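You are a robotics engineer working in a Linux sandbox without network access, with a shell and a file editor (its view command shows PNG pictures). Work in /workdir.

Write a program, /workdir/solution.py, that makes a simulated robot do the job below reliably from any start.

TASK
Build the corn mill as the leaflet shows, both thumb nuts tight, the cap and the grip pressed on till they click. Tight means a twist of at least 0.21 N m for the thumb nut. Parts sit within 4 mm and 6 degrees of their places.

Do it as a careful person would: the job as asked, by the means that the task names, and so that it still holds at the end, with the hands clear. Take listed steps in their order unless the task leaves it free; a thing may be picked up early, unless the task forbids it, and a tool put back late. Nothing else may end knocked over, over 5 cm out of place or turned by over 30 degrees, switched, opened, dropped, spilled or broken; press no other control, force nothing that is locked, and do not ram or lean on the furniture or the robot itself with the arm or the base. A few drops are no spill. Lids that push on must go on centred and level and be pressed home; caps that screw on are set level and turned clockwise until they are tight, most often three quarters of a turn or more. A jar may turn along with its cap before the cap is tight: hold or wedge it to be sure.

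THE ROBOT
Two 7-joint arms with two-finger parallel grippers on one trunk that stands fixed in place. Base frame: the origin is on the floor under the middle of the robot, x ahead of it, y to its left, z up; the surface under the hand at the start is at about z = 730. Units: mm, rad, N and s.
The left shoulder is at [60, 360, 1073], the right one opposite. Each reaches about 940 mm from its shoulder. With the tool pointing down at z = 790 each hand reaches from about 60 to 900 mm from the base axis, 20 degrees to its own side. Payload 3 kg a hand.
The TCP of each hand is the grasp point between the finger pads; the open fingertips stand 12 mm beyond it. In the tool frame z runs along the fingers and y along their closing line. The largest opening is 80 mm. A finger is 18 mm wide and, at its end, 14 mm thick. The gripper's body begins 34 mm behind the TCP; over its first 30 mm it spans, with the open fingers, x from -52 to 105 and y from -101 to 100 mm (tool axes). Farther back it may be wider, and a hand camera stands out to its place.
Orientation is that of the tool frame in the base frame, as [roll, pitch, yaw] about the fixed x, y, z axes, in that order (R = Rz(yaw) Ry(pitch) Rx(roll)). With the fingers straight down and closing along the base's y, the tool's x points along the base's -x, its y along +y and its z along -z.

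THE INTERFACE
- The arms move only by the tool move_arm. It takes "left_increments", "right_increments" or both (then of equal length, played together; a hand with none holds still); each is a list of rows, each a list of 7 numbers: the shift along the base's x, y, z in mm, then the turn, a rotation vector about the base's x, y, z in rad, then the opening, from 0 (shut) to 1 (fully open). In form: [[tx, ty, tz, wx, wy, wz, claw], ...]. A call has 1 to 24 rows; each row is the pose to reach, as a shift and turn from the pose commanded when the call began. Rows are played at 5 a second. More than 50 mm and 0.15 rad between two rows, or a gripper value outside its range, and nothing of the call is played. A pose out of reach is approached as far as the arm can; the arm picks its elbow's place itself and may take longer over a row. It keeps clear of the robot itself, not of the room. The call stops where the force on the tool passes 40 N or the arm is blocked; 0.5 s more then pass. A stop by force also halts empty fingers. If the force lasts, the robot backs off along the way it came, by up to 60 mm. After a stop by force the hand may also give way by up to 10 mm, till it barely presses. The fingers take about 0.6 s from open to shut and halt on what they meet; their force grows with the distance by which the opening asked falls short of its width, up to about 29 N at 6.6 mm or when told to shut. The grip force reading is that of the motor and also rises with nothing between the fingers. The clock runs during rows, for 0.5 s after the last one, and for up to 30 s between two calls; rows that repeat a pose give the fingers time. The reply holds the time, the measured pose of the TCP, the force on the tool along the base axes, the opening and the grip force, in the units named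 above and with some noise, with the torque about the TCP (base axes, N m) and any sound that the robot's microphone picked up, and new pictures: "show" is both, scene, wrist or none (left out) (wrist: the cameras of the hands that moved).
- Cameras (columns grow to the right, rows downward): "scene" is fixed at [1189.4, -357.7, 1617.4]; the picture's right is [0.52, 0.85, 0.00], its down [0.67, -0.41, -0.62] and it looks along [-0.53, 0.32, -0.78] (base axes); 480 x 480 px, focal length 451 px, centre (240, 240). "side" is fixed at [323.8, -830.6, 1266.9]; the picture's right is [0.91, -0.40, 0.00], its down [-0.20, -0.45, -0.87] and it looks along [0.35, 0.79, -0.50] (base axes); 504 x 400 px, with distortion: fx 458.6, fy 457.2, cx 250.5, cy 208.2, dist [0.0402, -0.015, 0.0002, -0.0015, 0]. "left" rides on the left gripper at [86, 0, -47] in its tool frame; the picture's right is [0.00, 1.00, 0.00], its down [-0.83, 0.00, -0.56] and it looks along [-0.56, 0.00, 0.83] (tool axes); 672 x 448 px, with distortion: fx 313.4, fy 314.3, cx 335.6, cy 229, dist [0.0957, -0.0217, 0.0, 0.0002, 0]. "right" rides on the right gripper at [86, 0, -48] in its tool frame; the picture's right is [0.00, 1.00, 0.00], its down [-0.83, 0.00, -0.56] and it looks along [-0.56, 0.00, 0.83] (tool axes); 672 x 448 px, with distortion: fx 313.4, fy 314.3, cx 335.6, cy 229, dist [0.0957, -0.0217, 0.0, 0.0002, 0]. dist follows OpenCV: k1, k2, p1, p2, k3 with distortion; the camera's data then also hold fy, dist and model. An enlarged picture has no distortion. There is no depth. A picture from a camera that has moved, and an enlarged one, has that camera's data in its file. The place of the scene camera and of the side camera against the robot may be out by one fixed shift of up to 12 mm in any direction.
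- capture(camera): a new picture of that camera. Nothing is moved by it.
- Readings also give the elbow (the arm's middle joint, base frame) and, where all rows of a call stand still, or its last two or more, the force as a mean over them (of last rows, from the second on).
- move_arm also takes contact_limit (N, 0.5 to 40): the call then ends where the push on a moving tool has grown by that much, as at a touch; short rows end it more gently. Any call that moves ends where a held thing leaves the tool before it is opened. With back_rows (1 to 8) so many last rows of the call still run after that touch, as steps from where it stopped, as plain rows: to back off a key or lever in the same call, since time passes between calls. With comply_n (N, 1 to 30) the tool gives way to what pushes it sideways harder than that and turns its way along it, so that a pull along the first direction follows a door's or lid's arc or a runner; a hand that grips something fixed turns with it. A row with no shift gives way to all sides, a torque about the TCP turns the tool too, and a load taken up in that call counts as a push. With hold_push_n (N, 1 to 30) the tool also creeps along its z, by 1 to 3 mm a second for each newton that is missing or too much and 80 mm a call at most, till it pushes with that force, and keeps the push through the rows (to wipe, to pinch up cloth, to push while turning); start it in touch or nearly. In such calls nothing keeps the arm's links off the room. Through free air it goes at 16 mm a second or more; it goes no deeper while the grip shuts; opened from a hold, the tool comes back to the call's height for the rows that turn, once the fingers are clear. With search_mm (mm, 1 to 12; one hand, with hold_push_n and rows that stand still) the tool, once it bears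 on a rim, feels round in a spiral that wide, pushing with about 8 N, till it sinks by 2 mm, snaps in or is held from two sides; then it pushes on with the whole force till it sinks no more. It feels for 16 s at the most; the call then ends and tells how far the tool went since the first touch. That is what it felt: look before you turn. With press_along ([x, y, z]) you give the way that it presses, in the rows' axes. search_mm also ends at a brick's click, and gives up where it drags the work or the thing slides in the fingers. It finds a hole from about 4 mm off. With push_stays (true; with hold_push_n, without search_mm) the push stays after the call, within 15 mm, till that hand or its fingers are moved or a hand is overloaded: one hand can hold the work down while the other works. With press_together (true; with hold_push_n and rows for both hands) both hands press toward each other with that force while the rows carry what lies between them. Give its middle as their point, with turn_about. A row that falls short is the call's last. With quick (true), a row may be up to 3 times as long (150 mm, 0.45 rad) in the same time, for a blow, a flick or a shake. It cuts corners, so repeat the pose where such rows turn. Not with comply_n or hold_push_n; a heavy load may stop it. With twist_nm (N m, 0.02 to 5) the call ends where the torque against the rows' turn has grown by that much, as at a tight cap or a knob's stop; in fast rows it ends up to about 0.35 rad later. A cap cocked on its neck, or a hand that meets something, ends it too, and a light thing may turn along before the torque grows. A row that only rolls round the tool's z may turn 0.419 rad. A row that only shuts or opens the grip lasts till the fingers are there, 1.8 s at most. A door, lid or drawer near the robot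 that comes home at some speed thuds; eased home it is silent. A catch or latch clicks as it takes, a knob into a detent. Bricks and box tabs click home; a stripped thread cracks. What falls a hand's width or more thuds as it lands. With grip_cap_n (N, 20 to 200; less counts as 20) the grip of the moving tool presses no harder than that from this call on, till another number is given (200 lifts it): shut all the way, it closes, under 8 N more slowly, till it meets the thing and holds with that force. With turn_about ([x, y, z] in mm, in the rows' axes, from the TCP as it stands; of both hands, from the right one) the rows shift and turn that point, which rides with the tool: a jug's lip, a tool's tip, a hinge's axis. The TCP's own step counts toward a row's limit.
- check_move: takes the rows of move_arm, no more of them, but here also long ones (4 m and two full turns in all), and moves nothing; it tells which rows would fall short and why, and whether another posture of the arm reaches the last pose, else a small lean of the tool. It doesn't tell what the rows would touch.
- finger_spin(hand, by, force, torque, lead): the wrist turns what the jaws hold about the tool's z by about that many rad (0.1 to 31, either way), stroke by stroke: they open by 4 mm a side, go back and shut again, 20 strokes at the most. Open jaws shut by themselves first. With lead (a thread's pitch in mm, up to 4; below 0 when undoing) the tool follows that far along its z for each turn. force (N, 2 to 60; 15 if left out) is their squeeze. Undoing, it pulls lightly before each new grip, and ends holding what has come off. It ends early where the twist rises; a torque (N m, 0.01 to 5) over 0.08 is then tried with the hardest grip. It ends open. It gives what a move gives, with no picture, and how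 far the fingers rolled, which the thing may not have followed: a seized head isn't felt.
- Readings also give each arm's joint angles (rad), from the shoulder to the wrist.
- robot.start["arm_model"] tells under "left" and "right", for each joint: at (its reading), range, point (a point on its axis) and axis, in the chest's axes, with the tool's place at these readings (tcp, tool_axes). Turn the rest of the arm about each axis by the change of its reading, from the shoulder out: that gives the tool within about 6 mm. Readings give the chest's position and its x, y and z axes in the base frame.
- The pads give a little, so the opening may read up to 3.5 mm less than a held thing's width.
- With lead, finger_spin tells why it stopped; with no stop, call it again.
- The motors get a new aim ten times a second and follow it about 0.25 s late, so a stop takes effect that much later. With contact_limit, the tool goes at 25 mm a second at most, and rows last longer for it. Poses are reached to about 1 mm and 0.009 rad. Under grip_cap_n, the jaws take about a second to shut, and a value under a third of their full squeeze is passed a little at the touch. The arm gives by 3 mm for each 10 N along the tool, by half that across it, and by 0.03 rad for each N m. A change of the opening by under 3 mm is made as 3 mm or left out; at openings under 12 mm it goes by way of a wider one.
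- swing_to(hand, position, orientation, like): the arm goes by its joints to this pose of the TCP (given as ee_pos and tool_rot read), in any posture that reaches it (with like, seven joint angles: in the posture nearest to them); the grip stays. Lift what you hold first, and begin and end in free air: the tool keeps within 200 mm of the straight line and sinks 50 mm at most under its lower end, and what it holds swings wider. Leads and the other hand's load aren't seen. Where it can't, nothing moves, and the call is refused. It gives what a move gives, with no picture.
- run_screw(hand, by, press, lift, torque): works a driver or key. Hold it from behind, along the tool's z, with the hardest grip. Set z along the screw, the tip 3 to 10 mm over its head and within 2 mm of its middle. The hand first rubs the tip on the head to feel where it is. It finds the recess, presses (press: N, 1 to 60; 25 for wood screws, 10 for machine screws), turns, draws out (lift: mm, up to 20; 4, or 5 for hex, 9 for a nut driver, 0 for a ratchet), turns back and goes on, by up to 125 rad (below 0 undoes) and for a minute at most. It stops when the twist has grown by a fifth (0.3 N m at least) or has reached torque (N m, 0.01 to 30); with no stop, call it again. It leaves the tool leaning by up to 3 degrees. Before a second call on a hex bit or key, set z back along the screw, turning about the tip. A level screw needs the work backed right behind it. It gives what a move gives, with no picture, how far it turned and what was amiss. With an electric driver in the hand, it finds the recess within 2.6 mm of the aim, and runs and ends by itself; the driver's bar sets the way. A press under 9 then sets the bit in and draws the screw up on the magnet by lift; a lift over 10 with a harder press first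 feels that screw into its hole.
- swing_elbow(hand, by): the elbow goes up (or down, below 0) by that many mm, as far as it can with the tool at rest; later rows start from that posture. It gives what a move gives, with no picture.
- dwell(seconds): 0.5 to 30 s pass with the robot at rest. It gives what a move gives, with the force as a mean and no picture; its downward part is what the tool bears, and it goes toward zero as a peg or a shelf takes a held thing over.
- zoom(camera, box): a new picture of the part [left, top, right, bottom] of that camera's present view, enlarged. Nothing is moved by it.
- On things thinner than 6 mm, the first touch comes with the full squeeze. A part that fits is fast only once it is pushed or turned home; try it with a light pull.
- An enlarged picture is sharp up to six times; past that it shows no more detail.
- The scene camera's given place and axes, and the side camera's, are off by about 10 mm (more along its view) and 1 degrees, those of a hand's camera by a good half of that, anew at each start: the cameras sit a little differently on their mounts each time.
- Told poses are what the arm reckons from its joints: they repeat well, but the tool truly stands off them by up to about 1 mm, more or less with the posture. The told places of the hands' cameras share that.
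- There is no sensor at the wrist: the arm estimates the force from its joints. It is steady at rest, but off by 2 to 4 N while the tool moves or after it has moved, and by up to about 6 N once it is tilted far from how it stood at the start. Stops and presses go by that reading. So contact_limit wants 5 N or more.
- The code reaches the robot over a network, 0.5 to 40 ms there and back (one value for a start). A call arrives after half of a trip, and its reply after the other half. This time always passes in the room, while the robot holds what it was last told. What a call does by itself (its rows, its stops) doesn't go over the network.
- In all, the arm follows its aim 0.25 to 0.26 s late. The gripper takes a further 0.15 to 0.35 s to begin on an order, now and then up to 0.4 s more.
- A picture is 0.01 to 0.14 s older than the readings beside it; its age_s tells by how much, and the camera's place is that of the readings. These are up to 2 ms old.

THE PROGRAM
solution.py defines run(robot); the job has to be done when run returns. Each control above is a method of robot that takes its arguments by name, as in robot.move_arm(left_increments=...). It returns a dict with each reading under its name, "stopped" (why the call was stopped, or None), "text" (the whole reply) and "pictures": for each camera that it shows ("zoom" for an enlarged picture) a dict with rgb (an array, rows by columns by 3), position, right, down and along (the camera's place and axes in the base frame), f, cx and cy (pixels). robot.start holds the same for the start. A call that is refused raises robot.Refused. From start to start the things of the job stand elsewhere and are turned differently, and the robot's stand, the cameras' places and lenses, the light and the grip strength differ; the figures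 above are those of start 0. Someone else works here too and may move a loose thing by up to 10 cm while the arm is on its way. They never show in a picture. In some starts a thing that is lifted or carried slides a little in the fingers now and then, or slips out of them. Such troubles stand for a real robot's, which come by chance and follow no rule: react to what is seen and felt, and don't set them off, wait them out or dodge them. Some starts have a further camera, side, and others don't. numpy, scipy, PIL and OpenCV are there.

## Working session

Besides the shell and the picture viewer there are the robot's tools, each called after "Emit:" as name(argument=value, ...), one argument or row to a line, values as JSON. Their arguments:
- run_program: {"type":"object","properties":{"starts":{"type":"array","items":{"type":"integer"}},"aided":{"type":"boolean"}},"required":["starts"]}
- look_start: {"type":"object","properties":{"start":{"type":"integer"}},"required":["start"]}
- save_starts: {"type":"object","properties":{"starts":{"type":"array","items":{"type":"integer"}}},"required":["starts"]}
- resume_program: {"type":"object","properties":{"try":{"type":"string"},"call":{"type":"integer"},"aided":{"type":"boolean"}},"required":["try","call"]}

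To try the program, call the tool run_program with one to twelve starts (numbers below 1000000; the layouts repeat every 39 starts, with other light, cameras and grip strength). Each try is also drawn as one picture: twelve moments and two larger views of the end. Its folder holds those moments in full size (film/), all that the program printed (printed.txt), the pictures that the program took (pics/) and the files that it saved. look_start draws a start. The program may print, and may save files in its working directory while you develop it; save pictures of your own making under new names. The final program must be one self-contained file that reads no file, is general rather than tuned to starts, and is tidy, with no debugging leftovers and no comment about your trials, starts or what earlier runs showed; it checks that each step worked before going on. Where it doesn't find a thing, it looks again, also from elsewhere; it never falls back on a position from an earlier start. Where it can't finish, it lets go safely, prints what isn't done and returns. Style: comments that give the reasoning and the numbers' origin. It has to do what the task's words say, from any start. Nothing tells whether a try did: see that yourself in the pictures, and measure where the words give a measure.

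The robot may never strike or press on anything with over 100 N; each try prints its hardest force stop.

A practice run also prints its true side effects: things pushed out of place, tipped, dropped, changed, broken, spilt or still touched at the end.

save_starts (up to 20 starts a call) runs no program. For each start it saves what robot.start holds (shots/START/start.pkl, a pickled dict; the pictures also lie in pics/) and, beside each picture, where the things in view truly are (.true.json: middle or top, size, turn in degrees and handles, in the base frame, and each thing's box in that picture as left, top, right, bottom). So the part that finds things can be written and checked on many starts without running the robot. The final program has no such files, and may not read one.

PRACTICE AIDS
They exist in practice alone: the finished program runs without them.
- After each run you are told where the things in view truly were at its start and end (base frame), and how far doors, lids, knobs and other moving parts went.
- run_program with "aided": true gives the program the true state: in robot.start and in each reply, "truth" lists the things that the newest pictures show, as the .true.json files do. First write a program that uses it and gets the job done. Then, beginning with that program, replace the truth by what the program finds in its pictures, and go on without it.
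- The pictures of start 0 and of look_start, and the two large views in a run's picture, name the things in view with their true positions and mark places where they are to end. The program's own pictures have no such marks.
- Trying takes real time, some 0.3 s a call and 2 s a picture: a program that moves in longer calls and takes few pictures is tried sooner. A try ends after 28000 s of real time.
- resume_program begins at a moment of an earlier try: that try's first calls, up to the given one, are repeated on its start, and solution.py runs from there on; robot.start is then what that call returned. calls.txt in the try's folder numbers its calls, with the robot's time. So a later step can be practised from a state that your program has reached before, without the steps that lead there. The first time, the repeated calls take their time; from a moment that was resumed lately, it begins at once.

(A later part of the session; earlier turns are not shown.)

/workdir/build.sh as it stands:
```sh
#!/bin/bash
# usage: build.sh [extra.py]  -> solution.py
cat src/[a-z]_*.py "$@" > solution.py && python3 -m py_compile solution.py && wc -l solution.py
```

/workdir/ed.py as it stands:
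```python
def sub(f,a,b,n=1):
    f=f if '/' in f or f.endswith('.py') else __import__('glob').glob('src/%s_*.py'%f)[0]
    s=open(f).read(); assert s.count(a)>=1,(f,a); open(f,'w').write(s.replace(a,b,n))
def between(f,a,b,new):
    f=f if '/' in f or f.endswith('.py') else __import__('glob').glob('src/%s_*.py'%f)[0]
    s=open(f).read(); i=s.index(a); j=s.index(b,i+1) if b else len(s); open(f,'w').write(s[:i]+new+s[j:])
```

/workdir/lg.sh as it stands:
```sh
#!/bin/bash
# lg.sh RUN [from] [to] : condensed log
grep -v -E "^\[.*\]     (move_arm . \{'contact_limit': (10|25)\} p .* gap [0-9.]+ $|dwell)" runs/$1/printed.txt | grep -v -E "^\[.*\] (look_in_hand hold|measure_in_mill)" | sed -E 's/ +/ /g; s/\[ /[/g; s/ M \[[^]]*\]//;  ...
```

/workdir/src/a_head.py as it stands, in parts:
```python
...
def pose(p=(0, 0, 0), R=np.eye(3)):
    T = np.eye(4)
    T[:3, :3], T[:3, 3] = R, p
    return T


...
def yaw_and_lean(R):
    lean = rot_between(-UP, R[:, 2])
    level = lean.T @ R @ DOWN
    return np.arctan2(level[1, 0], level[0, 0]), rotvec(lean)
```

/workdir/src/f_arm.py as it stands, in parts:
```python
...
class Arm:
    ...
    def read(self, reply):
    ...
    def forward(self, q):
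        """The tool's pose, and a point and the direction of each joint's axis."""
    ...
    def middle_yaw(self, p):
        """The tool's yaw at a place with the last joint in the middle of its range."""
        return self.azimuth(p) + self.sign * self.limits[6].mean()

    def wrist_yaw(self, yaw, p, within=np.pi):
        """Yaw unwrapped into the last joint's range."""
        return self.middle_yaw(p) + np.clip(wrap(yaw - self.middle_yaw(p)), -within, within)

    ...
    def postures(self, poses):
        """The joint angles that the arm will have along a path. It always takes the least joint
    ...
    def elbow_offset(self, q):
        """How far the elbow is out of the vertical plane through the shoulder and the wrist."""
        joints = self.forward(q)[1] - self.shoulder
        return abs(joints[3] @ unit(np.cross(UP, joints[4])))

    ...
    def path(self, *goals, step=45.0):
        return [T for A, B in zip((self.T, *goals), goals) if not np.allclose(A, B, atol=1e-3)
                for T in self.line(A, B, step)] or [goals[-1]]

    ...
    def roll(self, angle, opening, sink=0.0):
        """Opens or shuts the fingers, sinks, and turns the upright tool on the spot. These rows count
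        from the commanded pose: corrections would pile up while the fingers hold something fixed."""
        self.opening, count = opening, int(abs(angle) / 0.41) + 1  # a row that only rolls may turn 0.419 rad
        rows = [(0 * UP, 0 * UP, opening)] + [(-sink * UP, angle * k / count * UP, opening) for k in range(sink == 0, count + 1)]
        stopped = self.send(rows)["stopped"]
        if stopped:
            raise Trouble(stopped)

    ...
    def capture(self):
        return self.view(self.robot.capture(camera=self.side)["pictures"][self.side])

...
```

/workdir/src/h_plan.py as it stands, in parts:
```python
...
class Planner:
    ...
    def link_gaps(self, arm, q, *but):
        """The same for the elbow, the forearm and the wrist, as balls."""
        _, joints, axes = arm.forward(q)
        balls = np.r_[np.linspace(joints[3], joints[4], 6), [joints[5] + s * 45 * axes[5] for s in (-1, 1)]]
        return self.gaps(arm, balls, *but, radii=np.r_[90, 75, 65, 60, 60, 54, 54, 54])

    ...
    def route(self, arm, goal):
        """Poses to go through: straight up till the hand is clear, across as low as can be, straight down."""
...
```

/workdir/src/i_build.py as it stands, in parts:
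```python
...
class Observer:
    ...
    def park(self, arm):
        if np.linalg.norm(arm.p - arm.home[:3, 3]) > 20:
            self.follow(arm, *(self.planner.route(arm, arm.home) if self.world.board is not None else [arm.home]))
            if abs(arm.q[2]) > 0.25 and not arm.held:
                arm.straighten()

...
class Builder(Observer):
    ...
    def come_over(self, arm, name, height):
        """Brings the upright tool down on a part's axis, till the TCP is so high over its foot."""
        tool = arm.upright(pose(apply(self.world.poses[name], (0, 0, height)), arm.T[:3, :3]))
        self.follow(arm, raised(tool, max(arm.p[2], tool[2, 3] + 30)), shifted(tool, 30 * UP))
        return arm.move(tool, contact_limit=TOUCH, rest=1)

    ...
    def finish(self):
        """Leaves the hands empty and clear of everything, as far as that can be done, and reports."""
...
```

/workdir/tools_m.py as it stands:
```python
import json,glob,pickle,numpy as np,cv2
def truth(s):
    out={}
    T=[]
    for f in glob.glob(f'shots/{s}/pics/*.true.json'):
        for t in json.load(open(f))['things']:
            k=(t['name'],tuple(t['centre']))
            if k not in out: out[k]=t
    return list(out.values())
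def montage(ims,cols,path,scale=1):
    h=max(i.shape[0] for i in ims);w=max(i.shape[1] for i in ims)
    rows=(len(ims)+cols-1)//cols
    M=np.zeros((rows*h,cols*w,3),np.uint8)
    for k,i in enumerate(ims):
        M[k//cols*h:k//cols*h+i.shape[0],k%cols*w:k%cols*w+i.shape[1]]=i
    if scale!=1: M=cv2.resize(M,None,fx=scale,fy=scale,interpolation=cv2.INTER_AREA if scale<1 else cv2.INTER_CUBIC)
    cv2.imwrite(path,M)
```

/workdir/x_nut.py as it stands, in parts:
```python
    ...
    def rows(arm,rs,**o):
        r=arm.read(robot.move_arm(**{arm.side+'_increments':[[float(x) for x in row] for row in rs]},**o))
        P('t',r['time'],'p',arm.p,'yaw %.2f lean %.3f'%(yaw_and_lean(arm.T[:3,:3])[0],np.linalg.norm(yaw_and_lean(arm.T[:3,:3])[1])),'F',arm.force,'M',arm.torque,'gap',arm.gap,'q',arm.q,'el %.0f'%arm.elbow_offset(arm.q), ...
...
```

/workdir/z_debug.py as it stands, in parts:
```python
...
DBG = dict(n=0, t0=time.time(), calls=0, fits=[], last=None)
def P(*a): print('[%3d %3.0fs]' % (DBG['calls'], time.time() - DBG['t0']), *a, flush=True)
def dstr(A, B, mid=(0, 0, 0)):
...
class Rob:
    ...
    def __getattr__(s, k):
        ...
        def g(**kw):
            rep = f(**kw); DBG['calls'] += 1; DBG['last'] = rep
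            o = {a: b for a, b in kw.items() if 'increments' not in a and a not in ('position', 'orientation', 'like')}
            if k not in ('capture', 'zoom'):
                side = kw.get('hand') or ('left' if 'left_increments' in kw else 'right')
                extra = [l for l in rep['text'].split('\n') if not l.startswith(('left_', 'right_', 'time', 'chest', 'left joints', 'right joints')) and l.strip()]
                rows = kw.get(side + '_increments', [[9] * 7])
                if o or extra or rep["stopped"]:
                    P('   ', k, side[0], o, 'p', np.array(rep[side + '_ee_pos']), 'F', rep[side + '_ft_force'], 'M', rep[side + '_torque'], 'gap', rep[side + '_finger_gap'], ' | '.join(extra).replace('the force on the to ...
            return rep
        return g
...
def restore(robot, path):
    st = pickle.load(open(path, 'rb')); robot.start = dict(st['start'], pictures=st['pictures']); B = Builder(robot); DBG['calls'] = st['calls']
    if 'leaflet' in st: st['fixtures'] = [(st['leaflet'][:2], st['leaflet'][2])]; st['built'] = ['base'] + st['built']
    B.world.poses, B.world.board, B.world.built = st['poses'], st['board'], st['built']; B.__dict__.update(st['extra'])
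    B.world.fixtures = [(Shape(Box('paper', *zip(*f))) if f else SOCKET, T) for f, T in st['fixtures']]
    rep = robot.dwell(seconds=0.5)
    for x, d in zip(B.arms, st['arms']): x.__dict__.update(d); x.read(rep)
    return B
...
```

```bash
cd /workdir && ls runs/026_start4/film runs/026_start4/pics | head -30; ls runs/026_start4/pics | wc -l; cat x_top.py; cat x_elbow.py | head -40
```

```text
runs/026_start4/film:
00_0s.png
01_20s.png
02_70s.png
03_90s.png
04_110s.png
05_133s.png
06_149s.png
07_176s.png
08_219s.png
09_263s.png
10_310s.png
11_354s.png

runs/026_start4/pics:
000_left.json
000_left.png
000_right.json
000_right.png
000_scene.json
000_scene.png
000_side.json
000_side.png
003_left.json
003_left.png
005_left.json
005_left.png
008_left.json
008_left.png
010_left.json
170
def main(robot):
    B=restore(robot,'/workdir/runs/012_start0/state_210_nut1.pkl'); W=B.world; L,R=B.arms
    L.mount=pose((-2.37,-.32,10.41),rot(np.radians((.22,0,.16)))); R.mount=pose((.31,1.6,-8.0),rot(np.radians((.32,-.24,-.39))))
    W.poses['base'][2,3]=742; W.poses['base']=W.poses['base']@pose(R=rot_z(np.pi))
    for n in STEPS: W.poses[n]=B.seat(n) if n in W.built else W.resting(shape_of(n),rot_z(heading(W.poses[n])),apply(W.poses[n],shape_of(n).middle))
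    for n in ('bush','crank','cap','grip'): B.attempt(B.build_in, n)
    for arm in B.arms: B.park(arm)

def predict(arm,poses):
    q=arm.q.copy(); T0=arm.T; F0=arm.forward(q)[0]; out=[]
    for T in poses:
        G=pose(T[:3,3]-T0[:3,3]+F0[:3,3],T[:3,:3]@T0[:3,:3].T@F0[:3,:3])
        for _ in range(2):
            now,points,axes=arm.forward(q)
            e=np.r_[(G[:3,3]-now[:3,3])/300,rotvec(G[:3,:3]@now[:3,:3].T)]
            J=np.c_[np.cross(axes,now[:3,3]-points)/300,axes].T
            q=q+J.T@np.linalg.solve(J@J.T+1e-4*np.eye(6),e)
        out.append(q)
    return out
def main(robot):
    R=Arm(robot,'right')
    def show(tag,t0): print(tag,'q',R.q,'elbow',np.array(DBG['last']['right_elbow']).round(),R.p,'%.1fs'%(DBG['last']['time']-t0))
    def go(p,turn,pitch=0,roll=0):
        T=pose(p,rot_z(R.azimuth(p)+R.sign*turn)@rot((roll,pitch,0))@DOWN); pq=predict(R,R.line(R.T,T))[-1]; t0=DBG['last']['time'] if DBG['last'] else 0; R.move(T)
        show(str((p,turn,pitch,roll))+' pred '+str(pq),t0)
    def elbow(by):
        t0=DBG['last']['time']; R.read(robot.swing_elbow(hand='right',by=by)); show('swing_elbow',t0)
    def swing(T=None):
        T=R.T if T is None else T; t0=DBG['last']['time']
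        R.read(robot.swing_to(hand='right',position=T[:3,3].tolist(),orientation=Rotation.from_matrix(T[:3,:3]).as_euler('xyz').tolist(),like=R.solve(T).tolist())); show('swing_to',t0)
    go((645,33,1000),0.9); go((645,33,1000),-2.7); elbow(60); go((645,33,1000),0.9); go((645,33,1000),-2.7); go((567,-204,1000),-2.7); elbow(60); swing()
    go((650,-200,1000),-1.5,-0.6); go((650,-200,1000),-1.5,0,0.4);  go((750,-400,1000),0); swing(); go((645,33,1000),-2.7); swing()
    swing(pose((450,-360,1080),DOWN)); swing(pose((645,33,1000),tool_axes(2.5))); swing(pose((500,-300,950),tool_axes(0)))
```

View /workdir/runs/026_start4/film.png

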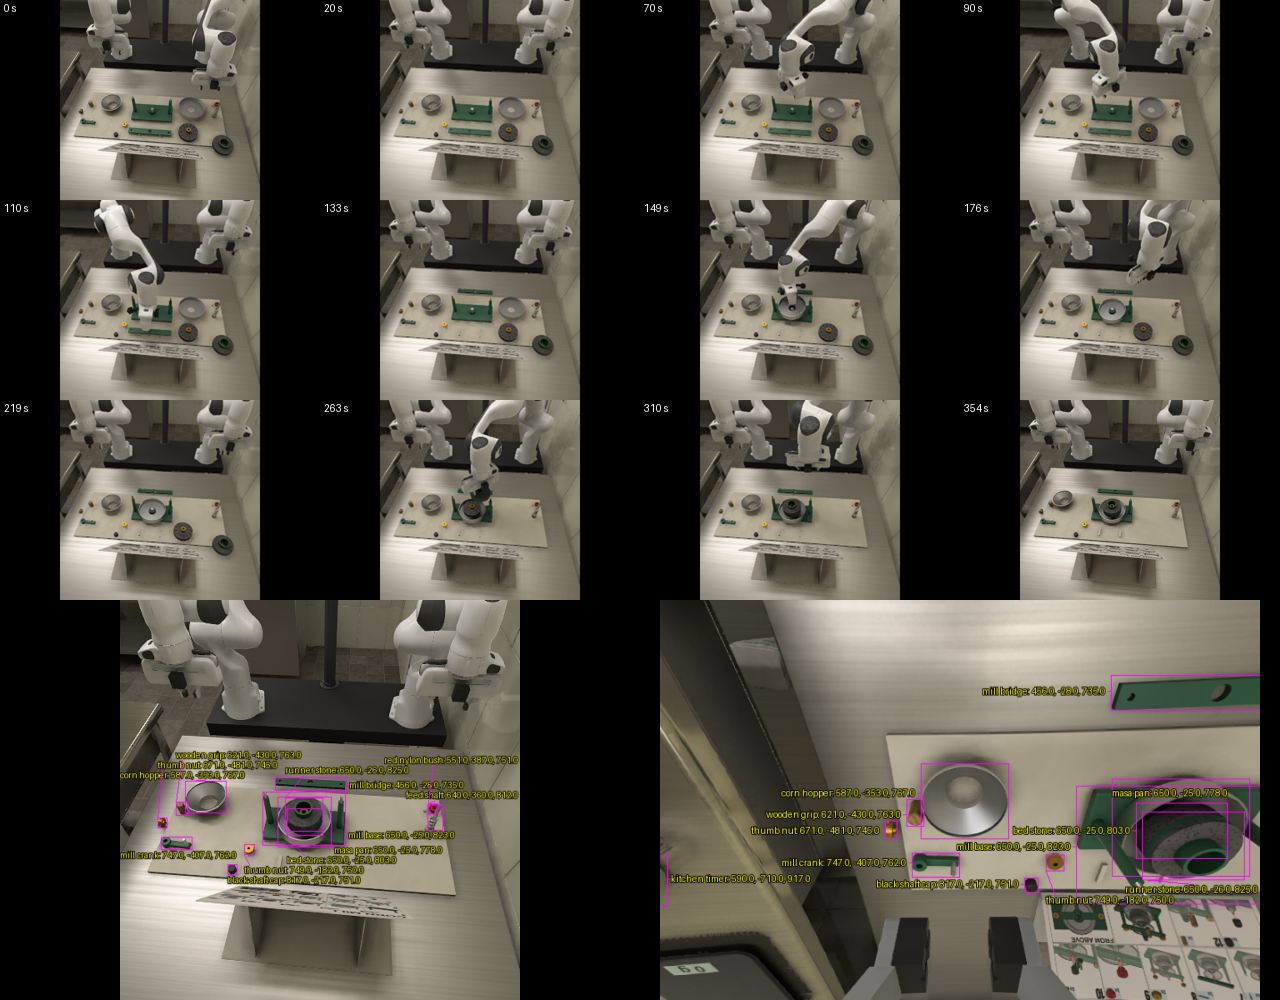

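```bash
cd /workdir && python - <<'E'
from ed import *
sub('z_debug.py', """                rows = kw.get(side + '_increments', [[9] * 7])
""", """                rows = kw.get(side + '_increments', [[9] * 7])
                MOVES.write('%d %s %s rows %d last %s | p %s rot %s q %s elbow %s F %s gap %s t %s\\n' % (DBG['calls'], k, side[0], len(rows), np.array(rows[-1]), rep[side + '_ee_pos'], rep[side + '_tool_rot'], rep[side + '_joint angles'], rep[side + '_elbow'], rep[side + '_ft_force'], rep[side + '_finger_gap'], rep['time'])); MOVES.flush()
""")
sub('z_debug.py', "def P(*a):", "MOVES = open('moves.log', 'w')\ndef P(*a):")
sub('f', "range(sink == 0, count + 1)", "range(not sink, count + 1)")
E
cat > x_q.py <<'E'
def main(robot):
    B=restore(robot,'/workdir/runs/026_start4/state_156_hopper.pkl'); W=B.world; L,R=B.arms
    print('board',W.board[:3,3],'q',L.q,DBG['last']['left_elbow'],L.p)
    way=B.planner.route(L,L.home); poses=L.path(*way)
    for T,q in zip(poses,L.postures(poses)): print(T[:3,3].round(),q,'off %.0f'%L.elbow_offset(q),'gap %.0f'%B.planner.link_gaps(L,q).min(), L.forward(q)[1][3].round())
    try: B.park(L)
    except Trouble as e: print(e)
    print(L.q,DBG['last']['left_elbow'])
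    robot.capture(camera='scene'); robot.capture(camera='side')
E
./build.sh z_debug.py x_q.py; W=330 ./lg.sh 026_start8 1 400 | grep -B14 -m1 "^Trouble: stopped in row 3"
```

```text
2058 solution.py
[168 492s] lower foot h 146.7 off [0.24 -0.54]
[171 497s] fit 41 measure_in_mill bridge at [601.7 -24.9 880.5] tilt 0.2 d=[0.51 0.17 -1.05] r=[-0.1 -0.1 0.2] q 0.93 
[171 497s] plan nut1 nut1 right cost 0.61 pick [651. -457. 758.] yaw 6 lean 0 place [601. 83. 915.] yaw 47 lean 0
[171 497s] ==== pick nut1 right cost 0.61 pick [651. -457. 758.] yaw 6 lean 0 place [601. 83. 915.] yaw 47 lean 0
[173 501s] swing_to l {'hand': 'left'} p [450.5 360.3 1080.3] F [0.3, -0.9, 0.2] gap 53.9 
[175 504s] fit 42 look_at_loose nut at [650.1 -456.5 742.9] tilt 1.1 d=[-0.93 0.49 0.88] r=[-1.1 0.1 0. ] q 0.87 
[180 519s] fit 43 look_in_hand nut at [567.9 115.4 917.8] tilt 0.5 d=[0.31 1.05 -0.58] r=[0. 0.2 0. ] q 0.96 
[181 520s] fit 44 look_at_mill base at [600.4 -24.8 742. ] tilt 0.0 d=[-0.48 -0.11 0.42] r=[-0. -0. 0.4] q 0.79 
[182 521s] fit 45 look_at_mill post at [599.9 83.8 742. ] tilt 0.0 d=[0.19 0.55 -0.04] r=[0. 0. 0.] q 0.80 
[185 528s] move_arm r {'contact_limit': 7.0} p [599.6 82.8 916.5] F [0.1, -0.3, 0.6] gap 27.6 stopped in row 1 (right hand): TOUCH
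[185 528s] lower foot h 157.9 off [0.04 0.06]
[188 532s] fit 46 measure_in_mill nut at [599.6 83.5 899.3] tilt 0.5 d=[-0.35 -0.26 1.33] r=[-0.5 -0.1 0. ] q 0.90 
[190 535s] move_arm r {'contact_limit': 7.0} p [599.5 83.9 915.4] F [-0.9, -0.8, 1.0] gap 49.6 
[192 548s] move_arm r {} p [596.8 82.5 927.7] F [-0.5, 1.4, 2.7] gap 26.7 stops so far: 1, the hardest at 40 N | stopped in row 3 (right hand): the force on the tool passed its limit at 40 N (the readings are from after the stop); the commanded pose is now the measured one
Trouble: stopped in row 3 (right hand): the force on the tool passed its limit at 40 N (the readings are from after the stop); the commanded pose is now the measured one
```

Emit:
resume_program(
  try="026_start4",
  call=156,
)

```text
start 4: the program ran to its end; ended at 277 s after 6 calls; force stops 0; side effects: none; picture: runs/027_start4/film.png
truly, at the start (base frame, mm): mill base middle [650.0, -25.0, 823.0], turned -90.0 degrees; masa pan middle [600.0, 220.0, 759.0], turned -90.0 degrees; bed stone middle [770.0, 195.0, 763.0], turned -90.0 degrees; runner stone middle [832.0, 383.0, 763.0], turned 174.0 degrees; corn hopper middle [616.0, -290.0, 767.0], turned 14.0 degrees; feed shaft middle [640.0, 360.0, 812.0], turned -90.0 degrees; mill bridge middle [785.0, -25.0, 755.0], turned -90.0 degrees; red nylon bush middle [551.0, 387.0, 751.0], turned 21.0 degrees; mill crank middle [747.0, -407.0, 762.0], turned 177.0 degrees; thumb nut middle [749.0, -182.0, 750.0], turned 120.0 degrees; thumb nut middle [671.0, -481.0, 745.0], turned 175.0 degrees; black shaft cap middle [817.0, -217.0, 751.0], turned 159.0 degrees; wooden grip middle [621.0, -430.0, 763.0], turned 80.0 degrees; cream prep board middle [670.0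, -25.0, 749.0], turned -90.0 degrees; mill leaflet middle [956.0, 21.0, 863.0], turned -91.0 degrees
truly, at the end (base frame, mm): mill base middle [650.0, -25.0, 823.0], turned -90.0 degrees; masa pan middle [650.0, -25.0, 778.0], turned -124.0 degrees; bed stone middle [650.0, -25.0, 803.0], turned -15.0 degrees; runner stone middle [650.0, -26.0, 825.0], turned -159.0 degrees; corn hopper middle [616.0, -290.0, 767.0], turned 14.0 degrees; feed shaft middle [640.0, 360.0, 812.0], turned -90.0 degrees; mill bridge middle [456.0, -28.0, 735.0], turned -90.0 degrees; red nylon bush middle [551.0, 387.0, 751.0], turned 21.0 degrees; mill crank middle [747.0, -407.0, 762.0], turned 177.0 degrees; thumb nut middle [749.0, -182.0, 750.0], turned 120.0 degrees; thumb nut middle [671.0, -481.0, 745.0], turned 175.0 degrees; black shaft cap middle [817.0, -217.0, 751.0], turned 159.0 degrees; wooden grip middle [621.0, -430.0, 763.0], turned 80.0 degrees; kitchen timer middle [590.0, -710.0, 917.0], turned -100.0 degrees
[157   1s]     dwell r {'seconds': 0.5} p [ 449.6 -360.1 1080. ] F [1.4, -1.5, 1.5] M [0.17, 0.05, -0.04] gap 53.8 
board [670.7  -25.14 740.41] q [ 0.71  0.67 -0.17  1.52  0.13  0.98  1.13] [264.9, 200.9, 1272.0] [652.8 -24.  912.2]
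[634.  11. 927.] [ 0.7   0.54 -0.18  1.69  0.11  0.93  1.05] off 18 gap 110 [ 247.  222. 1303.]
[616.  46. 943.] [ 0.68  0.42 -0.18  1.84  0.09  0.9   0.97] off 17 gap 110 [ 227.  244. 1328.]
[597.  81. 958.] [ 0.66  0.31 -0.19  1.97  0.07  0.88  0.89] off 14 gap 110 [ 206.  266. 1350.]
[579. 116. 973.] [ 0.64  0.2  -0.21  2.08  0.05  0.87  0.81] off 11 gap 110 [ 183.  289. 1367.]
[561. 151. 988.] [ 0.62  0.09 -0.23  2.19  0.02  0.88  0.72] off 5 gap 110 [ 159.  312. 1381.]
[ 542.  185. 1004.] [ 0.6  -0.02 -0.25  2.28 -0.01  0.89  0.64] off 1 gap 103 [ 132.  335. 1390.]
[ 524.  220. 1019.] [ 0.57 -0.13 -0.27  2.35 -0.05  0.92  0.56] off 11 gap 80 [ 105.  358. 1396.]
[ 505.  255. 1034.] [ 0.54 -0.23 -0.3   2.42 -0.09  0.95  0.47] off 22 gap 59 [  75.  379. 1399.]
[ 487.  290. 1049.] [ 0.51 -0.34 -0.33  2.47 -0.13  1.    0.38] off 37 gap 39 [  46.  399. 1397.]
[ 468.  325. 1065.] [ 0.47 -0.44 -0.37  2.51 -0.18  1.05  0.29] off 54 gap 22 [  16.  416. 1392.]
[ 450.  360. 1080.] [ 0.44 -0.54 -0.4   2.54 -0.22  1.12  0.19] off 74 gap 8 [ -13.  430. 1383.]
[159   5s]     swing_elbow l {'hand': 'left', 'by': 150} p [ 467.7  325.  1064.7] F [1.2, 0.0, -1.4] M [0.05, 0.16, -0.02] gap 74.1 left hand out of reach, approached as far as the arm can: row 1
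[160   6s]     move_arm l {} p [ 452.4  357.4 1078.9] F [0.5, -0.6, -1.0] M [0.19, 0.14, -0.02] gap 74.1 the left forearm leant on something, up to 13 N | stops so far: 1 | stopped in row 2 (left hand): the arm was blocked; the commanded pose is now the measured one
stopped in row 2 (left hand): the arm was blocked; the commanded pose is now the measured one
[ 0.44 -0.53 -0.4   2.54 -0.22  1.1   0.2 ] [-11.8, 429.1, 1384.2]
[162   8s] end 04:38:26
```

```bash
cd /workdir && sed -n 186,194p runs/026_start8/calls.txt; for s in 2 12 26; do echo "== $s"; W=300 ./lg.sh 026_start$s 1 400 | grep -v -E "^ |^Traceback|^Type" | tail -9; done; python - <<'E'
import tools_m, numpy as np
for s in range(39):
    t=tools_m.truth(s)
    if s==0: print(type(t), list(t.keys()) if hasattr(t,'keys') else t[0])
E
```

```text
186 294.7 s move_arm
187 296.0 s move_arm
188 296.0 s zoom
189 297.2 s move_arm
190 299.1 s move_arm
191 301.0 s move_arm
192 302.0 s move_arm
193 305.3 s move_arm
== 2
[169 500s] fit 40 look_at_mill post at [601.3 133.1 741.6] tilt 0.0 d=[0.47 0.49 -0.09] r=[0. 0. -0.] q 0.83 
[173 508s] move_arm r {'contact_limit': 7.0} p [600.8 133. 915.9] F [-1.3, 0.5, 0.3] gap 27.9 stopped in row 1 (right hand): TOUCH
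[173 508s] lower foot h 158.0 off [-0.39 0.04]
[176 512s] fit 41 measure_in_mill nut at [600.7 132.6 899.3] tilt 0.4 d=[-0.35 -0.53 1.67] r=[-0.3 0.1 0. ] q 0.87 
[178 514s] move_arm r {'contact_limit': 7.0} p [601. 132.8 915.1] F [-0.7, 0.5, 0.1] gap 49.9 
[181 527s] swing_elbow r {'hand': 'right', 'by': 150} p [462. -318. 1069.1] F [-0.2, -1.8, 0.0] gap 36.7 right hand out of reach, approached as far as the arm can: row 1
[183 529s] swing_to r {'hand': 'right'} p [450.7 -360.4 1080.1] F [-0.1, 0.7, 0.2] gap 36.7 
Not done: nut1, nut2, bush, crank, cap, grip
[183 529s] end 04:24:45
== 12
[259 706s] move_arm r {} p [598.8 232.8 972. ] F [-1.1, 1.0, -0.4] gap 49.5 right hand out of reach, approached as far as the arm can: row 2 (row 2: the arm would meet the other arm; short by 0.0 mm and 0.07 rad)
[260 708s] move_arm r {'contact_limit': 7.0} p [599.2 232.4 915.7] F [-1.7, 1.1, -0.9] gap 49.5 
[262 718s] move_arm r {} p [596.4 232.4 921.8] F [-2.3, 1.4, -0.7] gap 30.8 the right forearm leant on something, up to 7 N | stops so far: 1, the hardest at 40 N | stopped in row 2 (right hand): the force on the tool passed its limit at 40 N (the readings are from after the stop); the commanded pos
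Trouble: stopped in row 2 (right hand): the force on the tool passed its limit at 40 N (the readings are from after the stop); the commanded pose is now the measured one
[263 721s] move_arm r {} p [585.3 190.7 955. ] F [-2.6, 2.2, 0.5] gap 36.3 the right forearm leant on something, up to 12 N | stops so far: 1, the hardest at 40 N
[264 722s] swing_elbow r {'hand': 'right', 'by': 150} p [585.6 190.3 954.9] F [-3.1, 0.3, 0.7] gap 36.3 right hand out of reach, approached as far as the arm can: row 1 | stops so far: 1, the hardest at 40 N
[265 724s] move_arm r {} p [450. -360.2 1080.4] F [-1.6, 2.4, -0.7] gap 36.3 stops so far: 1, the hardest at 40 N
Not done: nut1, nut2, bush, crank, cap, grip
[265 724s] end 04:28:29
== 26
[171 505s] fit 46 look_in_hand nut at [572. 166.4 916.8] tilt 0.2 d=[0.35 -0.52 -1.17] r=[-0.3 0.2 0. ] q 0.97 
[172 506s] fit 47 look_at_mill base at [601.5 24. 741.7] tilt 0.0 d=[0.74 -0.94 0.26] r=[-0. -0. 0.3] q 0.72 
[173 508s] fit 48 look_at_mill post at [601.3 132.5 741.7] tilt 0.0 d=[0.29 0.58 0.06] r=[0. 0. 0.] q 0.79 
[176 514s] move_arm r {'contact_limit': 7.0} p [600.7 133.3 916.6] F [-0.4, 1.3, 1.2] gap 27.7 stopped in row 1 (right hand): TOUCH
[176 514s] lower foot h 157.8 off [-0.23 0.33]
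[179 518s] fit 49 measure_in_mill nut at [600.4 131.9 900.6] tilt 1.0 d=[-0.77 -0.95 2.89] r=[-0.6 0.7 0. ] q 0.87 
[181 520s] move_arm r {'contact_limit': 7.0} p [600. 132.3 917.1] F [-0.4, 1.8, 1.4] gap 49.5 
Not done: nut1, nut2, bush, crank, cap, grip
[183 532s] end 04:24:50
<class 'list'> {'name': 'mill base', 'centre': [645.0, -33.0, 823.0], 'size': [250.0, 120.0, 162.0], 'yaw': -91.0, 'tilt': 0, 'foot_top_z': [742.0, 904.0], 'box': [193, 129, 287, 248]}
```

```bash
cd /workdir && cat x_nut.py; grep -v "fit " runs/021_start0/printed.txt | cut -c1-220 | head -30; python - <<'E'
import tools_m, numpy as np
r=[]
for s in range(39):
    t={d['name']:d for d in tools_m.truth(s)}
    b=t['cream prep board']['centre']; m=t['mill base']['centre']; r.append((s,b[0],b[1],m[0]-b[0],m[1]-b[1]))
print(' '.join('%d:(%d,%d|%d,%d)'%x for x in r))
E
```

```text
def main(robot):
    B=restore(robot,'/workdir/runs/012_start0/state_210_nut1.pkl'); W=B.world; L,R=B.arms
    L.mount=pose((-2.37,-.32,10.41),rot(np.radians((.22,0,.16)))); R.mount=pose((.31,1.6,-8.0),rot(np.radians((.32,-.24,-.39))))
    W.poses['base'][2,3]=742
    for n in STEPS: W.poses[n]=B.seat(n) if n in B.built else W.resting(shape_of(n),rot_z(heading(W.poses[n])),apply(W.poses[n],shape_of(n).middle))
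    def rows(arm,rs,**o):
        r=arm.read(robot.move_arm(**{arm.side+'_increments':[[float(x) for x in row] for row in rs]},**o))
        P('t',r['time'],'p',arm.p,'yaw %.2f lean %.3f'%(yaw_and_lean(arm.T[:3,:3])[0],np.linalg.norm(yaw_and_lean(arm.T[:3,:3])[1])),'F',arm.force,'M',arm.torque,'gap',arm.gap,'q',arm.q,'el %.0f'%arm.elbow_offset(arm.q),r['stopped']); return r
    for name in ('nut1',):
        plan=B.planner.plan(name,W.stood(name,W.poses[name]),B.seat(name)); B.pick(name,plan); arm=plan.arm
        _, first, home = STEPS[name]
        tool = shifted(plan.place, UP * (first - home + 12)) @ plan.grasp
        B.travel(arm, B.planner.clear(arm, shifted(tool, -17 * tool[:3, 0] * (1, 1, 0))))
        B.look_in_hand(arm); entry = B.look_at_mill(arm, name)
        held = arm.T @ arm.hold; level = rot_between(held[:3, 2], UP) @ held[:3, :3]
        tool = pose(entry[:3, 3], level) @ inv(arm.hold)
        B.go(arm, shifted(tool, 15 * UP), shifted(tool, 4 * UP), step=30.0, rest=1); B.settle(arm, shifted(tool, 4 * UP))
        arm.move(shifted(tool, -13 * UP), contact_limit=6); P('foot',(arm.T@arm.hold)[:3,3]-W.poses['base'][:3,3])
        mid=arm.azimuth(arm.p)+arm.sign*arm.limits[6].mean(); centre=apply(arm.T@arm.hold,(0,0,16)); done=0
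        def stroke(by,claw,n=None,dz=0):
            n=n or int(abs(by)/0.41)+1
            return ([[0,0,dz,0,0,0,claw]] if dz else [])+[[0,0,dz,0,0,by*k/n,claw] for k in range(1,n+1)]
        yaw=arm.wrist_yaw(yaw_and_lean(arm.T[:3,:3])[0],arm.p); by=yaw-(mid-2.25); foot=157.1; OPEN=36/80
        for k in range(10):
            rows(arm,[[0]*7]*(k>0)+stroke(-by,0)); done+=by; arm.held=None
            rows(arm,[[0,0,0,0,0,0,OPEN]]+stroke(4.5,OPEN,dz=-by*1.25/2/np.pi)); by=4.5
            T,q=B.look_at(arm,name,pose(np.r_[centre[:2],742+foot-.8]),3.0,(1,1,4,.03,.03,1e-4)); foot=T[2,3]-742; P('done',done,'nut foot',foot,'off',T[:2,3]-arm.p[:2])
            if foot<150.9: break
        rows(arm,[[0]*7]*3)
        for k in range(11):
            rows(arm,stroke(-.4,0,n=2)+stroke(-.4,0,n=1)*2)
        rows(arm,[[0,0,0,0,0,0,OPEN]]*3)
        T,q=B.look_at(arm,name,pose(T[:3,3]),3.0,(1,1,4,.03,.03,1e-4)); P('nut foot',T[2,3]-742)
        rows(arm,stroke(3,OPEN)); rows(arm,[[0]*7]*3)
        for k in range(6):
            rows(arm,stroke(-.1,0,n=2)+stroke(-.1,0,n=1)*2)
        rows(arm,stroke(-1,0,n=12),twist_nm=0.3)
        rows(arm,[[0,0,0,0,0,0,OPEN]]*3)
        r=arm.read(robot.finger_spin(hand=arm.side,by=2,force=60,torque=0.25,lead=1.25))
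[211   1s]     dwell r {'seconds': 0.5} p [ 450.2 -360.  1082.9] F [-1.8, -0.8, 0.4] M [-0.19, -0.28, 0.09] gap 53.7 
[211   6s] plan nut1 right cost 1.86 pick [ 672. -207.  758.] yaw 75 lean 0 place [ 644. -141.  908.] yaw 93 lean 0 4.6s
[211   6s] ==== pick nut1
[213  14s]     swing_elbow l {'hand': 'left', 'by': 150} p [ 510.2  238.2 1053.5] F [0.3, -1.6, -0.5] M [0.22, 0.22, -0.15] gap 53.9 left hand out of reach, approached as far as the arm can: row 1
[218  23s]     move_arm r {'contact_limit': 10} p [ 672.  -206.5  758.4] F [-1.6, -1.1, 1.1] M [0.05, -0.19, 0.14] gap 50.7 
[222  36s] look_in_hand hold [-0.08 -0.9  16.52] [-0.  0. -1.] 1.3s
[226  45s]     move_arm r {'contact_limit': 6} p [ 644.  -141.3  915.9] F [-0.9, -3.3, 1.8] M [0.05, -0.06, -0.04] gap 28.4 stopped in row 1 (right hand): the force on the tool changed by as much as was asked; the comman
[226  45s] foot [  -1.19 -107.62  157.22]
[227  56s] t 349.4 p [ 643.9 -140.8  915.2] yaw -1.10 lean 0.007 F [-5.2  0.  -1. ] M [ 0.19 -0.18  0.12] gap 28.4 q [ 0.38  0.41 -0.02  1.93  0.    0.8   1.46] el 2 None
[228  63s] t 353.3 p [ 643.9 -141.7  916. ] yaw -2.88 lean 0.003 F [-3.1 -0.6  2.1] M [-0.04 -0.29 -0.01] gap 36.4 q [-0.29  0.52  0.7   1.91 -0.44  0.86 -2.76] el 76 None
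[229  65s] done 2.7367503191370366 nut foot 156.82229868327136 off [0.82 1.06]
[230  86s] t 357.6 p [ 644.2 -141.3  914.9] yaw -1.11 lean 0.007 F [-1.4 -1.1  1.1] M [-0.03 -0.21 -0.02] gap 27.5 q [ 0.4   0.41 -0.04  1.93  0.02  0.8   1.46] el 4 None
[231  92s] t 361.9 p [ 643.4 -141.3  914.7] yaw -2.89 lean 0.007 F [-1.  -2.6 -0.7] M [ 0.17 -0.2   0.11] gap 35.5 q [-0.29  0.53  0.7   1.91 -0.45  0.87 -2.74] el 77 None
[232  93s] done 7.236750319137037 nut foot 156.01131721165552 off [1.25 0.84]
[233 109s] t 365.4 p [ 644.2 -141.6  913.4] yaw -1.11 lean 0.006 F [ 1.1 -2.1  1.1] M [ 0.   -0.15 -0.07] gap 28.2 q [ 0.4   0.41 -0.04  1.93  0.02  0.8   1.46] el 4 None
[234 113s] t 369.0 p [ 643.6 -141.1  913.9] yaw -2.89 lean 0.006 F [-0.6 -0.3  1.8] M [-0.03 -0.14  0.02] gap 36.4 q [-0.3   0.53  0.72  1.91 -0.45  0.87 -2.75] el 79 None
[235 114s] done 11.736750319137037 nut foot 154.93423545121698 off [ 0.94 -0.05]
[236 130s] t 373.2 p [ 643.8 -141.   913.2] yaw -1.11 lean 0.003 F [-1.8 -0.4  1.6] M [-0.02 -0.27  0.08] gap 28.1 q [ 0.39  0.41 -0.04  1.93  0.02  0.8   1.46] el 3 None
[237 136s] t 377.5 p [ 643.3 -141.5  912.9] yaw -2.89 lean 0.007 F [-1.4 -1.1  1.7] M [ 0.08 -0.2  -0.08] gap 36.0 q [-0.27  0.52  0.68  1.91 -0.44  0.86 -2.75] el 75 None
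[238 137s] done 16.236750319137037 nut foot 154.10015796020832 off [1.25 0.97]
[239 153s] t 381.4 p [ 644.4 -141.5  911.8] yaw -1.10 lean 0.003 F [-1.3  0.2 -1.2] M [-0.14 -0.12  0.  ] gap 27.7 q [ 0.41  0.42 -0.06  1.93  0.03  0.8   1.44] el 6 None
[240 160s] t 385.7 p [ 644.4 -141.6  912.1] yaw -2.89 lean 0.006 F [-1.4 -0.8  1.2] M [-0.01 -0.17  0.08] gap 35.7 q [-0.28  0.53  0.7   1.91 -0.45  0.86 -2.74] el 77 None
[241 161s] done 20.736750319137037 nut foot 152.88153403114666 off [0.09 1.  ]
[242 176s] t 389.1 p [ 644.2 -141.1  910.6] yaw -1.11 lean 0.008 F [-1.3  0.2 -0.1] M [-0.1  -0.24  0.1 ] gap 28.4 q [ 0.41  0.42 -0.05  1.93  0.02  0.79  1.45] el 5 None
[243 180s] t 392.4 p [ 644.  -140.9  911.5] yaw -2.88 lean 0.007 F [-1.6 -1.4  1.1] M [-0.03 -0.37 -0.09] gap 36.4 q [-0.27  0.53  0.69  1.91 -0.43  0.86 -2.77] el 75 None
[244 182s] done 25.236750319137037 nut foot 152.34940453283787 off [0.59 0.1 ]
[245 198s] t 396.6 p [ 644.  -141.1  910.2] yaw -1.11 lean 0.007 F [-0.3 -0.9  1.2] M [-0.01 -0.13 -0.02] gap 27.5 q [ 0.42  0.42 -0.07  1.93  0.03  0.79  1.45] el 6 None
[246 203s] t 400.9 p [ 643.9 -141.6  910. ] yaw -2.89 lean 0.005 F [-1.  -0.9  1. ] M [ 0.01 -0.11  0.03] gap 35.5 q [-0.28  0.54  0.7   1.91 -0.45  0.86 -2.75] el 78 None
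[247 204s] done 29.736750319137037 nut foot 151.48179516683967 off [0.92 1.  ]
[248 224s] t 405.1 p [ 644.3 -141.5  909. ] yaw -1.10 lean 0.007 F [ 0.  -0.1  0.2] M [-0.13 -0.09  0.12] gap 28.2 q [ 0.41  0.42 -0.05  1.93  0.02  0.79  1.45] el 5 NoneTraceback (most recent call last):
  File "<stdin>", line 5, in <module>
KeyError: 'cream prep board'
```

```bash
cd /workdir && cat > x_q.py <<'E'
def main(robot):
    B=restore(robot,'/workdir/runs/026_start8/state_171_nut1.pkl'); W=B.world; L,R=B.arms
    W.poses['nut1']=pose((599.6,83.5,899.3)); arm=R
    def show(tag): r=DBG['last']; print(tag,r['time'],arm.p,'yaw %.2f'%yaw_and_lean(arm.T[:3,:3])[0],'F',r['right_ft_force'],'M',r['right_torque'],'gap',arm.gap,'q',arm.q,r['stopped'])
    arm.opening=50.6; B.come_over(arm,'nut1',16); show('over'); robot.capture(camera='right')
    end = arm.middle_yaw(arm.p) - 2.25
    turn = max(arm.wrist_yaw(yaw_and_lean(arm.T[:3, :3])[0], arm.p) - end, 0); print('turn',turn)
    arm.roll(-turn,0); show('turned'); robot.capture(camera='right'); robot.capture(camera='scene')
    arm.read(robot.dwell(seconds=1)); show('dwell')
    try: arm.roll(4.5,36.6,turn*1.25/6.28)
    except Trouble as e: print(e)
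    show('back'); robot.capture(camera='right')
E
./build.sh z_debug.py x_q.py;  python - <<'E'
import tools_m, numpy as np
r=[]
for s in range(39):
    t={d['name']:d for d in tools_m.truth(s)}
    b=[v for k,v in t.items() if 'board' in k]; m=t['mill base']['centre']
    print('%d:(%d,%d|%s)'%(s,m[0],m[1],b and b[0]['centre'][:2]),end=' ')
E
```

```text
2061 solution.py
0:(645,-33|[665.0, -33.0]) 1:(623,-34|[670.0, -25.0]) 2:(600,25|[620.0, 25.0]) 3:(600,-25|[620.0, -25.0]) 4:(650,-25|[670.0, -25.0]) 5:(600,-25|[620.0, -25.0]) 6:(650,-25|[670.0, -25.0]) 7:(650,-25|[670.0, -25.0]) 8:(600,-25|[620.0, -25.0]) 9:(600,25|[620.0, 25.0]) 10:(600,25|[620.0, 25.0]) 11:(650,75|[670.0, 75.0]) 12:(600,125|[620.0, 125.0]) 13:(600,-25|[620.0, -25.0]) 14:(700,25|[720.0, 25.0]) 15:(650,-25|[670.0, -25.0]) 16:(650,-25|[670.0, -25.0]) 17:(650,-25|[670.0, -25.0]) 18:(600,25|[620.0, 25.0]) 19:(600,25|[620.0, 25.0]) 20:(600,25|[620.0, 25.0]) 21:(600,-25|[620.0, -25.0]) 22:(650,-25|[670.0, -25.0]) 23:(650,25|[670.0, 25.0]) 24:(650,25|[]) 25:(600,-25|[620.0, -25.0]) 26:(600,25|[620.0, 25.0]) 27:(650,-25|[670.0, -25.0]) 28:(650,75|[670.0, 75.0]) 29:(700,75|[720.0, 75.0]) 30:(600,-25|[620.0, -25.0]) 31:(645,66|[665.0, 66.0]) 32:(600,-25|[620.0, -25.0]) 33:(581,-15|[620.0, -25.0]) 34:(700,25|[720.0, 25.0]) 35:(650,25|[670.0, 25.0]) 36:(600,25|[620.0, 25.0]) 37:(650,25|[670.0, 25.0]) 38:(588,35|[620.0, 25.0]) 
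```

Emit:
resume_program(
  try="026_start8",
  call=188,
)

```text
start 8: the program ran to its end; ended at 308 s after 10 calls; force stops 0; side effects: none; picture: runs/028_start8/film.png
truly, at the start (base frame, mm): mill base middle [600.0, -25.0, 823.0], turned -90.0 degrees; masa pan middle [550.0, 220.0, 759.0], turned -90.0 degrees; bed stone middle [720.0, 195.0, 763.0], turned -90.0 degrees; runner stone middle [741.0, 364.0, 763.0], turned -2.0 degrees; corn hopper middle [437.0, -160.0, 764.0], turned -164.0 degrees; feed shaft middle [590.0, 360.0, 812.0], turned -90.0 degrees; mill bridge middle [735.0, -25.0, 755.0], turned -90.0 degrees; red nylon bush middle [415.0, 304.0, 739.0], turned -19.0 degrees; mill crank middle [650.0, -291.0, 762.0], turned 128.0 degrees; thumb nut middle [633.0, -187.0, 750.0], turned -134.0 degrees; thumb nut middle [651.0, -457.0, 750.0], turned 136.0 degrees; black shaft cap middle [735.0, -225.0, 751.0], turned -90.0 degrees; wooden grip middle [742.0, -357.0, 763.0], turned 101.0 degrees; cream prep board middle [620.0, -25.0, 749.0], turned -90.0 degrees
truly, at the end (base frame, mm): mill base middle [600.0, -25.0, 823.0], turned -90.0 degrees; masa pan middle [600.0, -25.0, 778.0], turned -140.0 degrees; bed stone middle [600.0, -25.0, 803.0], turned -118.0 degrees; runner stone middle [601.0, -26.0, 825.0], turned -58.0 degrees; corn hopper middle [601.0, -26.0, 851.0], turned -134.0 degrees; feed shaft middle [599.0, -26.0, 864.0], turned -118.0 degrees; mill bridge middle [601.0, -24.0, 887.0], turned -90.0 degrees; red nylon bush middle [415.0, 304.0, 739.0], turned -19.0 degrees; mill crank middle [650.0, -291.0, 762.0], turned 128.0 degrees; thumb nut middle [633.0, -187.0, 750.0], turned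 -134.0 degrees; thumb nut middle [600.0, 83.0, 907.0], turned 88.0 degrees; black shaft cap middle [735.0, -225.0, 751.0], turned -90.0 degrees; wooden grip middle [742.0, -357.0, 763.0], turned 101.0 degrees; cream prep board middle [620.0, -25.0, 749.0], turned -90.0 degrees; mill leaflet middle [927.0, -72.0, 863.0], turned -93.0 degrees
[172   1s]     dwell r {'seconds': 0.5} p [599.4  82.5 972.8] F [-0.8, 0.2, -1.4] M [-0.12, -0.02, -0.17] gap 49.6 
[174   4s]     move_arm r {'contact_limit': 7.0} p [599.8  83.5 916. ] F [0.6, 0.1, 0.1] M [-0.17, 0.18, 0.11] gap 49.6 
over 300.1 [599.8  83.5 916. ] yaw 0.82 F [0.6, 0.1, 0.1] M [-0.17, 0.18, 0.11] gap 49.6 q [ 0.35  0.67  0.41  1.57 -0.3   0.96  0.04] None
turn 1.5935670709141823
turned 302.0 [600.3  82.8 915.8] yaw -0.78 F [1.5, -1.9, -0.9] M [-0.1, -0.04, 0.04] gap 27.6 q [ 0.59  0.62  0.12  1.58 -0.09  0.94  1.52] None
[179  21s]     dwell r {'seconds': 1} p [600.3  82.8 915.9] F [1.6, -1.6, -0.9] M [-0.1, -0.03, 0.04] gap 27.6 
dwell 303.5 [600.3  82.8 915.9] yaw -0.78 F [1.6, -1.6, -0.9] M [-0.1, -0.03, 0.04] gap 27.6 q [ 0.58  0.62  0.12  1.58 -0.09  0.94  1.52] None
back 307.8 [599.5  84.7 916. ] yaw -2.56 F [-0.5, 0.2, -0.5] M [-0.18, 0.02, -0.08] gap 36.6 q [ 0.02  0.86  0.89  1.53 -0.72  1.11 -2.65] None
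[181  28s] end 04:46:40
```

```bash
cd /workdir
./lg.sh 026_start14 1 400 | grep -v "fit " | sed -n '1,3p;18,30p'; cat tplan.py | head -40; cat t11.py
```

```text
[29 59s] find base q0.61 [700. 25. 823.] t0
[29 62s] first_look [-6.39 7.12 -6.52] [-0.01 0.05 -0.48] [-1.38 -2.46 -1.66] [0.18 -0.12 -0.23]
[29 66s] find bridge q0.58 [836. 25. 751.] t0
[52 191s] find_front heading -90.3
[52 191s] plan pan pan left cost 0.36 pick [603. 205. 764.] yaw -36 lean 0 place [635. -22. 783.] yaw -55 lean 0
[52 191s] plan bed bed left cost 0.34 pick [821. 245. 780.] yaw -9 lean 0 place [699. 24. 818.] yaw -40 lean 0
[52 191s] plan bridge NONE
[52 199s] plan bridge bridge left cost 2.07 pick [505. 26. 745.] yaw -90 lean 0 place [699. 24. 904.] yaw -90 lean 0
[52 199s] plan_room bridge bridge left cost 8.43 pick [835. 60. 763.] yaw -90 lean 11 place [505. 61. 747.] yaw -90 lean 0
[52 199s] ==== pick bridge left cost 8.43 pick [835. 60. 763.] yaw -90 lean 11 place [505. 61. 747.] yaw -90 lean 0
[56 214s] plan bridge NONE
[56 223s] plan bed bed left cost 0.24 pick [470. 126. 766.] yaw -30 lean 0 place [699. 24. 818.] yaw -40 lean 0
[56 223s] plan_room bridge bed left cost 0.26 pick [821. 245. 780.] yaw -9 lean 0 place [470. 126. 766.] yaw -30 lean 0
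[56 223s] ==== pick bed left cost 0.26 pick [821. 245. 780.] yaw -9 lean 0 place [470. 126. 766.] yaw -30 lean 0
[66 253s] move_arm l {'contact_limit': 7.0} p [469.9 124.7 765.4] F [2.1, -0.3, -4.4] gap 25.5 stopped in row 1 (left hand): TOUCH
[68 256s] plan bridge NONE
from dev import *
import sys,time
o = lambda T: '(%s y%.0f l%.0f)' % (','.join('%d'%v for v in T[:3, 3]), np.degrees(yaw_and_lean(T[:3, :3])[0]), np.degrees(leaning(T)))
def show(p): return 'NONE' if not p else '%s %s %.1f %s>%s'%(p.name,p.arm.side[0],p.cost,o(p.pick@p.grasp.taking),o(p.place@p.grasp.T))
def world_of(s):
    r=Rb(); r.start=pickle.load(open(f'shots/{s}/start.pkl','rb')); B=Builder(r); W=B.world; k=1
    bd=([t for t in truth(s) if 'board' in t['name']]+[dict(centre=np.add(t['centre'],(20,0,0)),yaw=0) for t in truth(s) if 'base' in t['name']])[0]; W.board=pose((*bd['centre'][:2],742),rot_z(np.radians(wrap(bd['yaw'],90))))
    for a,b,c in true_poses(s):
        if a=='nut':
            if k>2 or (k==2 and np.linalg.norm((W.poses['nut1']-b)[:2,3])<5): continue
            a+=str(k); k+=1
        if c>3:   # tilt direction: the one that lies best on the ground
            sh=shape_of(a); m=apply(b,sh.middle); opts=[turned(b,rot(rot_z(t)[:,1]*np.radians(c)),m) for t in np.radians(np.arange(0,360,10))]
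            b=min(opts,key=lambda T:abs((apply(T,np.r_[sh.hull,sh.skin])[:,2]-W.ground(apply(T,np.r_[sh.hull,sh.skin]))).min()))
        W.poses[a]=b
    lf=[t for t in truth(s) if 'leaflet' in t['name']]
    R=rot_z(-np.pi/2)@rot((np.radians(60),0,0)); W.fixtures=[(Shape(Box('paper',(-260,260),(0,300),(-260,0))),pose(W.board[:3,3]+(215,0,-12),R))]
    W.fixtures.append((SOCKET,W.poses['shaft']))
    for a in B.arms: a.T=a.home; a.p=a.T[:3,3]; a.white=np.ones(3)
    return B
if __name__=='__main__':
  for s in map(int,sys.argv[1:]):
    B=world_of(s); W=B.world; t0=time.time(); out=[]
    for n in STEPS:
        for k in range(3):
            T=W.poses[n]
            if np.linalg.norm((T-W.poses['base'])[:2,3])>280 or B.plan_in_turn(n,T): break
            p=B.plan_room(n); out.append('early %s'%show(p))
            if not p: break
            W.poses[p.name]=p.place
    for n in STEPS:
        for k in range(3):
            p=B.planner.plan(n,W.poses[n],B.goal(n))
            if p: break
            p2=B.plan_room(n); out.append('** %s t%.0f aside %s'%(n,tilt(W.poses[n]),show(p2)))
            if not p2: break
            T=p2.place; tl=tilt(T); want=0 if tl<45 else 90
            W.poses[p2.name]=W.resting(shape_of(p2.name),rot(unit(np.cross(T[:3,2],UP)+1e-9)*np.radians(tl-want))@T[:3,:3],apply(T,shape_of(p2.name).middle))
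        if p and (p.cost>2.5 or leaning(p.place@p.grasp.T)>.3 or leaning(p.pick@p.grasp.T)>.4): out.append('t%.0f %s'%(tilt(W.poses[n]),show(p)))
        W.poses[n]=B.seat(n); W.built.append(n)
from tplan import *
for s in (14,34):
  B=world_of(s); W=B.world; P=B.planner; n='bridge'; T=W.poses[n]; print(s,{k:v[:2,3].round().tolist() for k,v in W.poses.items()})
  rows=[]
  for arm in B.arms:
   for part in spins(n,T):
    for along in (-80,-65,-50,-35,0,35,50,65,80):
     for pitch in np.radians([-45,-36,-24,-12,0,12,24,36,45]):
      for roll in np.radians([-17,-14,-11,-8,-5,0,5,8,11,14,17]):
        h=3+8*abs(np.cos(pitch))+9*abs(np.sin(pitch)); pads=pose((along,0,h),tool_axes(0)@rot((0,pitch,0)))
        X=part@turned(backed(pads,4+12*abs(roll)),rot((roll,0,0)),pads[:3,3])
        if X[0,2]<-.01 or np.linalg.norm((X[:3,3]-210*X[:3,2]-arm.shoulder))>830: continue
        q=arm.solve(X)
        if q is None: continue
        way=-X[:3,2]; hand, fingers = apply(X, HAND_POINTS), apply(X, finger_points(54))
        g=min((P.gaps(arm,np.r_[hand,hand+40*way],n)-2).min(),2*P.gaps(arm,np.r_[fingers,fingers+20*way],n).min()); own=shape_of(n).distance(apply(inv(part),hand)).min()
        l=P.link_gaps(arm,q,n).min()
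        rows.append((min(g,own,l),g,own,l,along,round(np.degrees(pitch)),round(np.degrees(roll)),arm.side,o(X),q[3],arm.solve(shifted(X,50*way)) is not None))
  for a in (0,35,50,65,80):
    for r in sorted([r for r in rows if abs(r[4])==a],key=lambda r:-r[0])[:4]: print(*[('%.2f'%v if isinstance(v,float) else v) for v in r])
```

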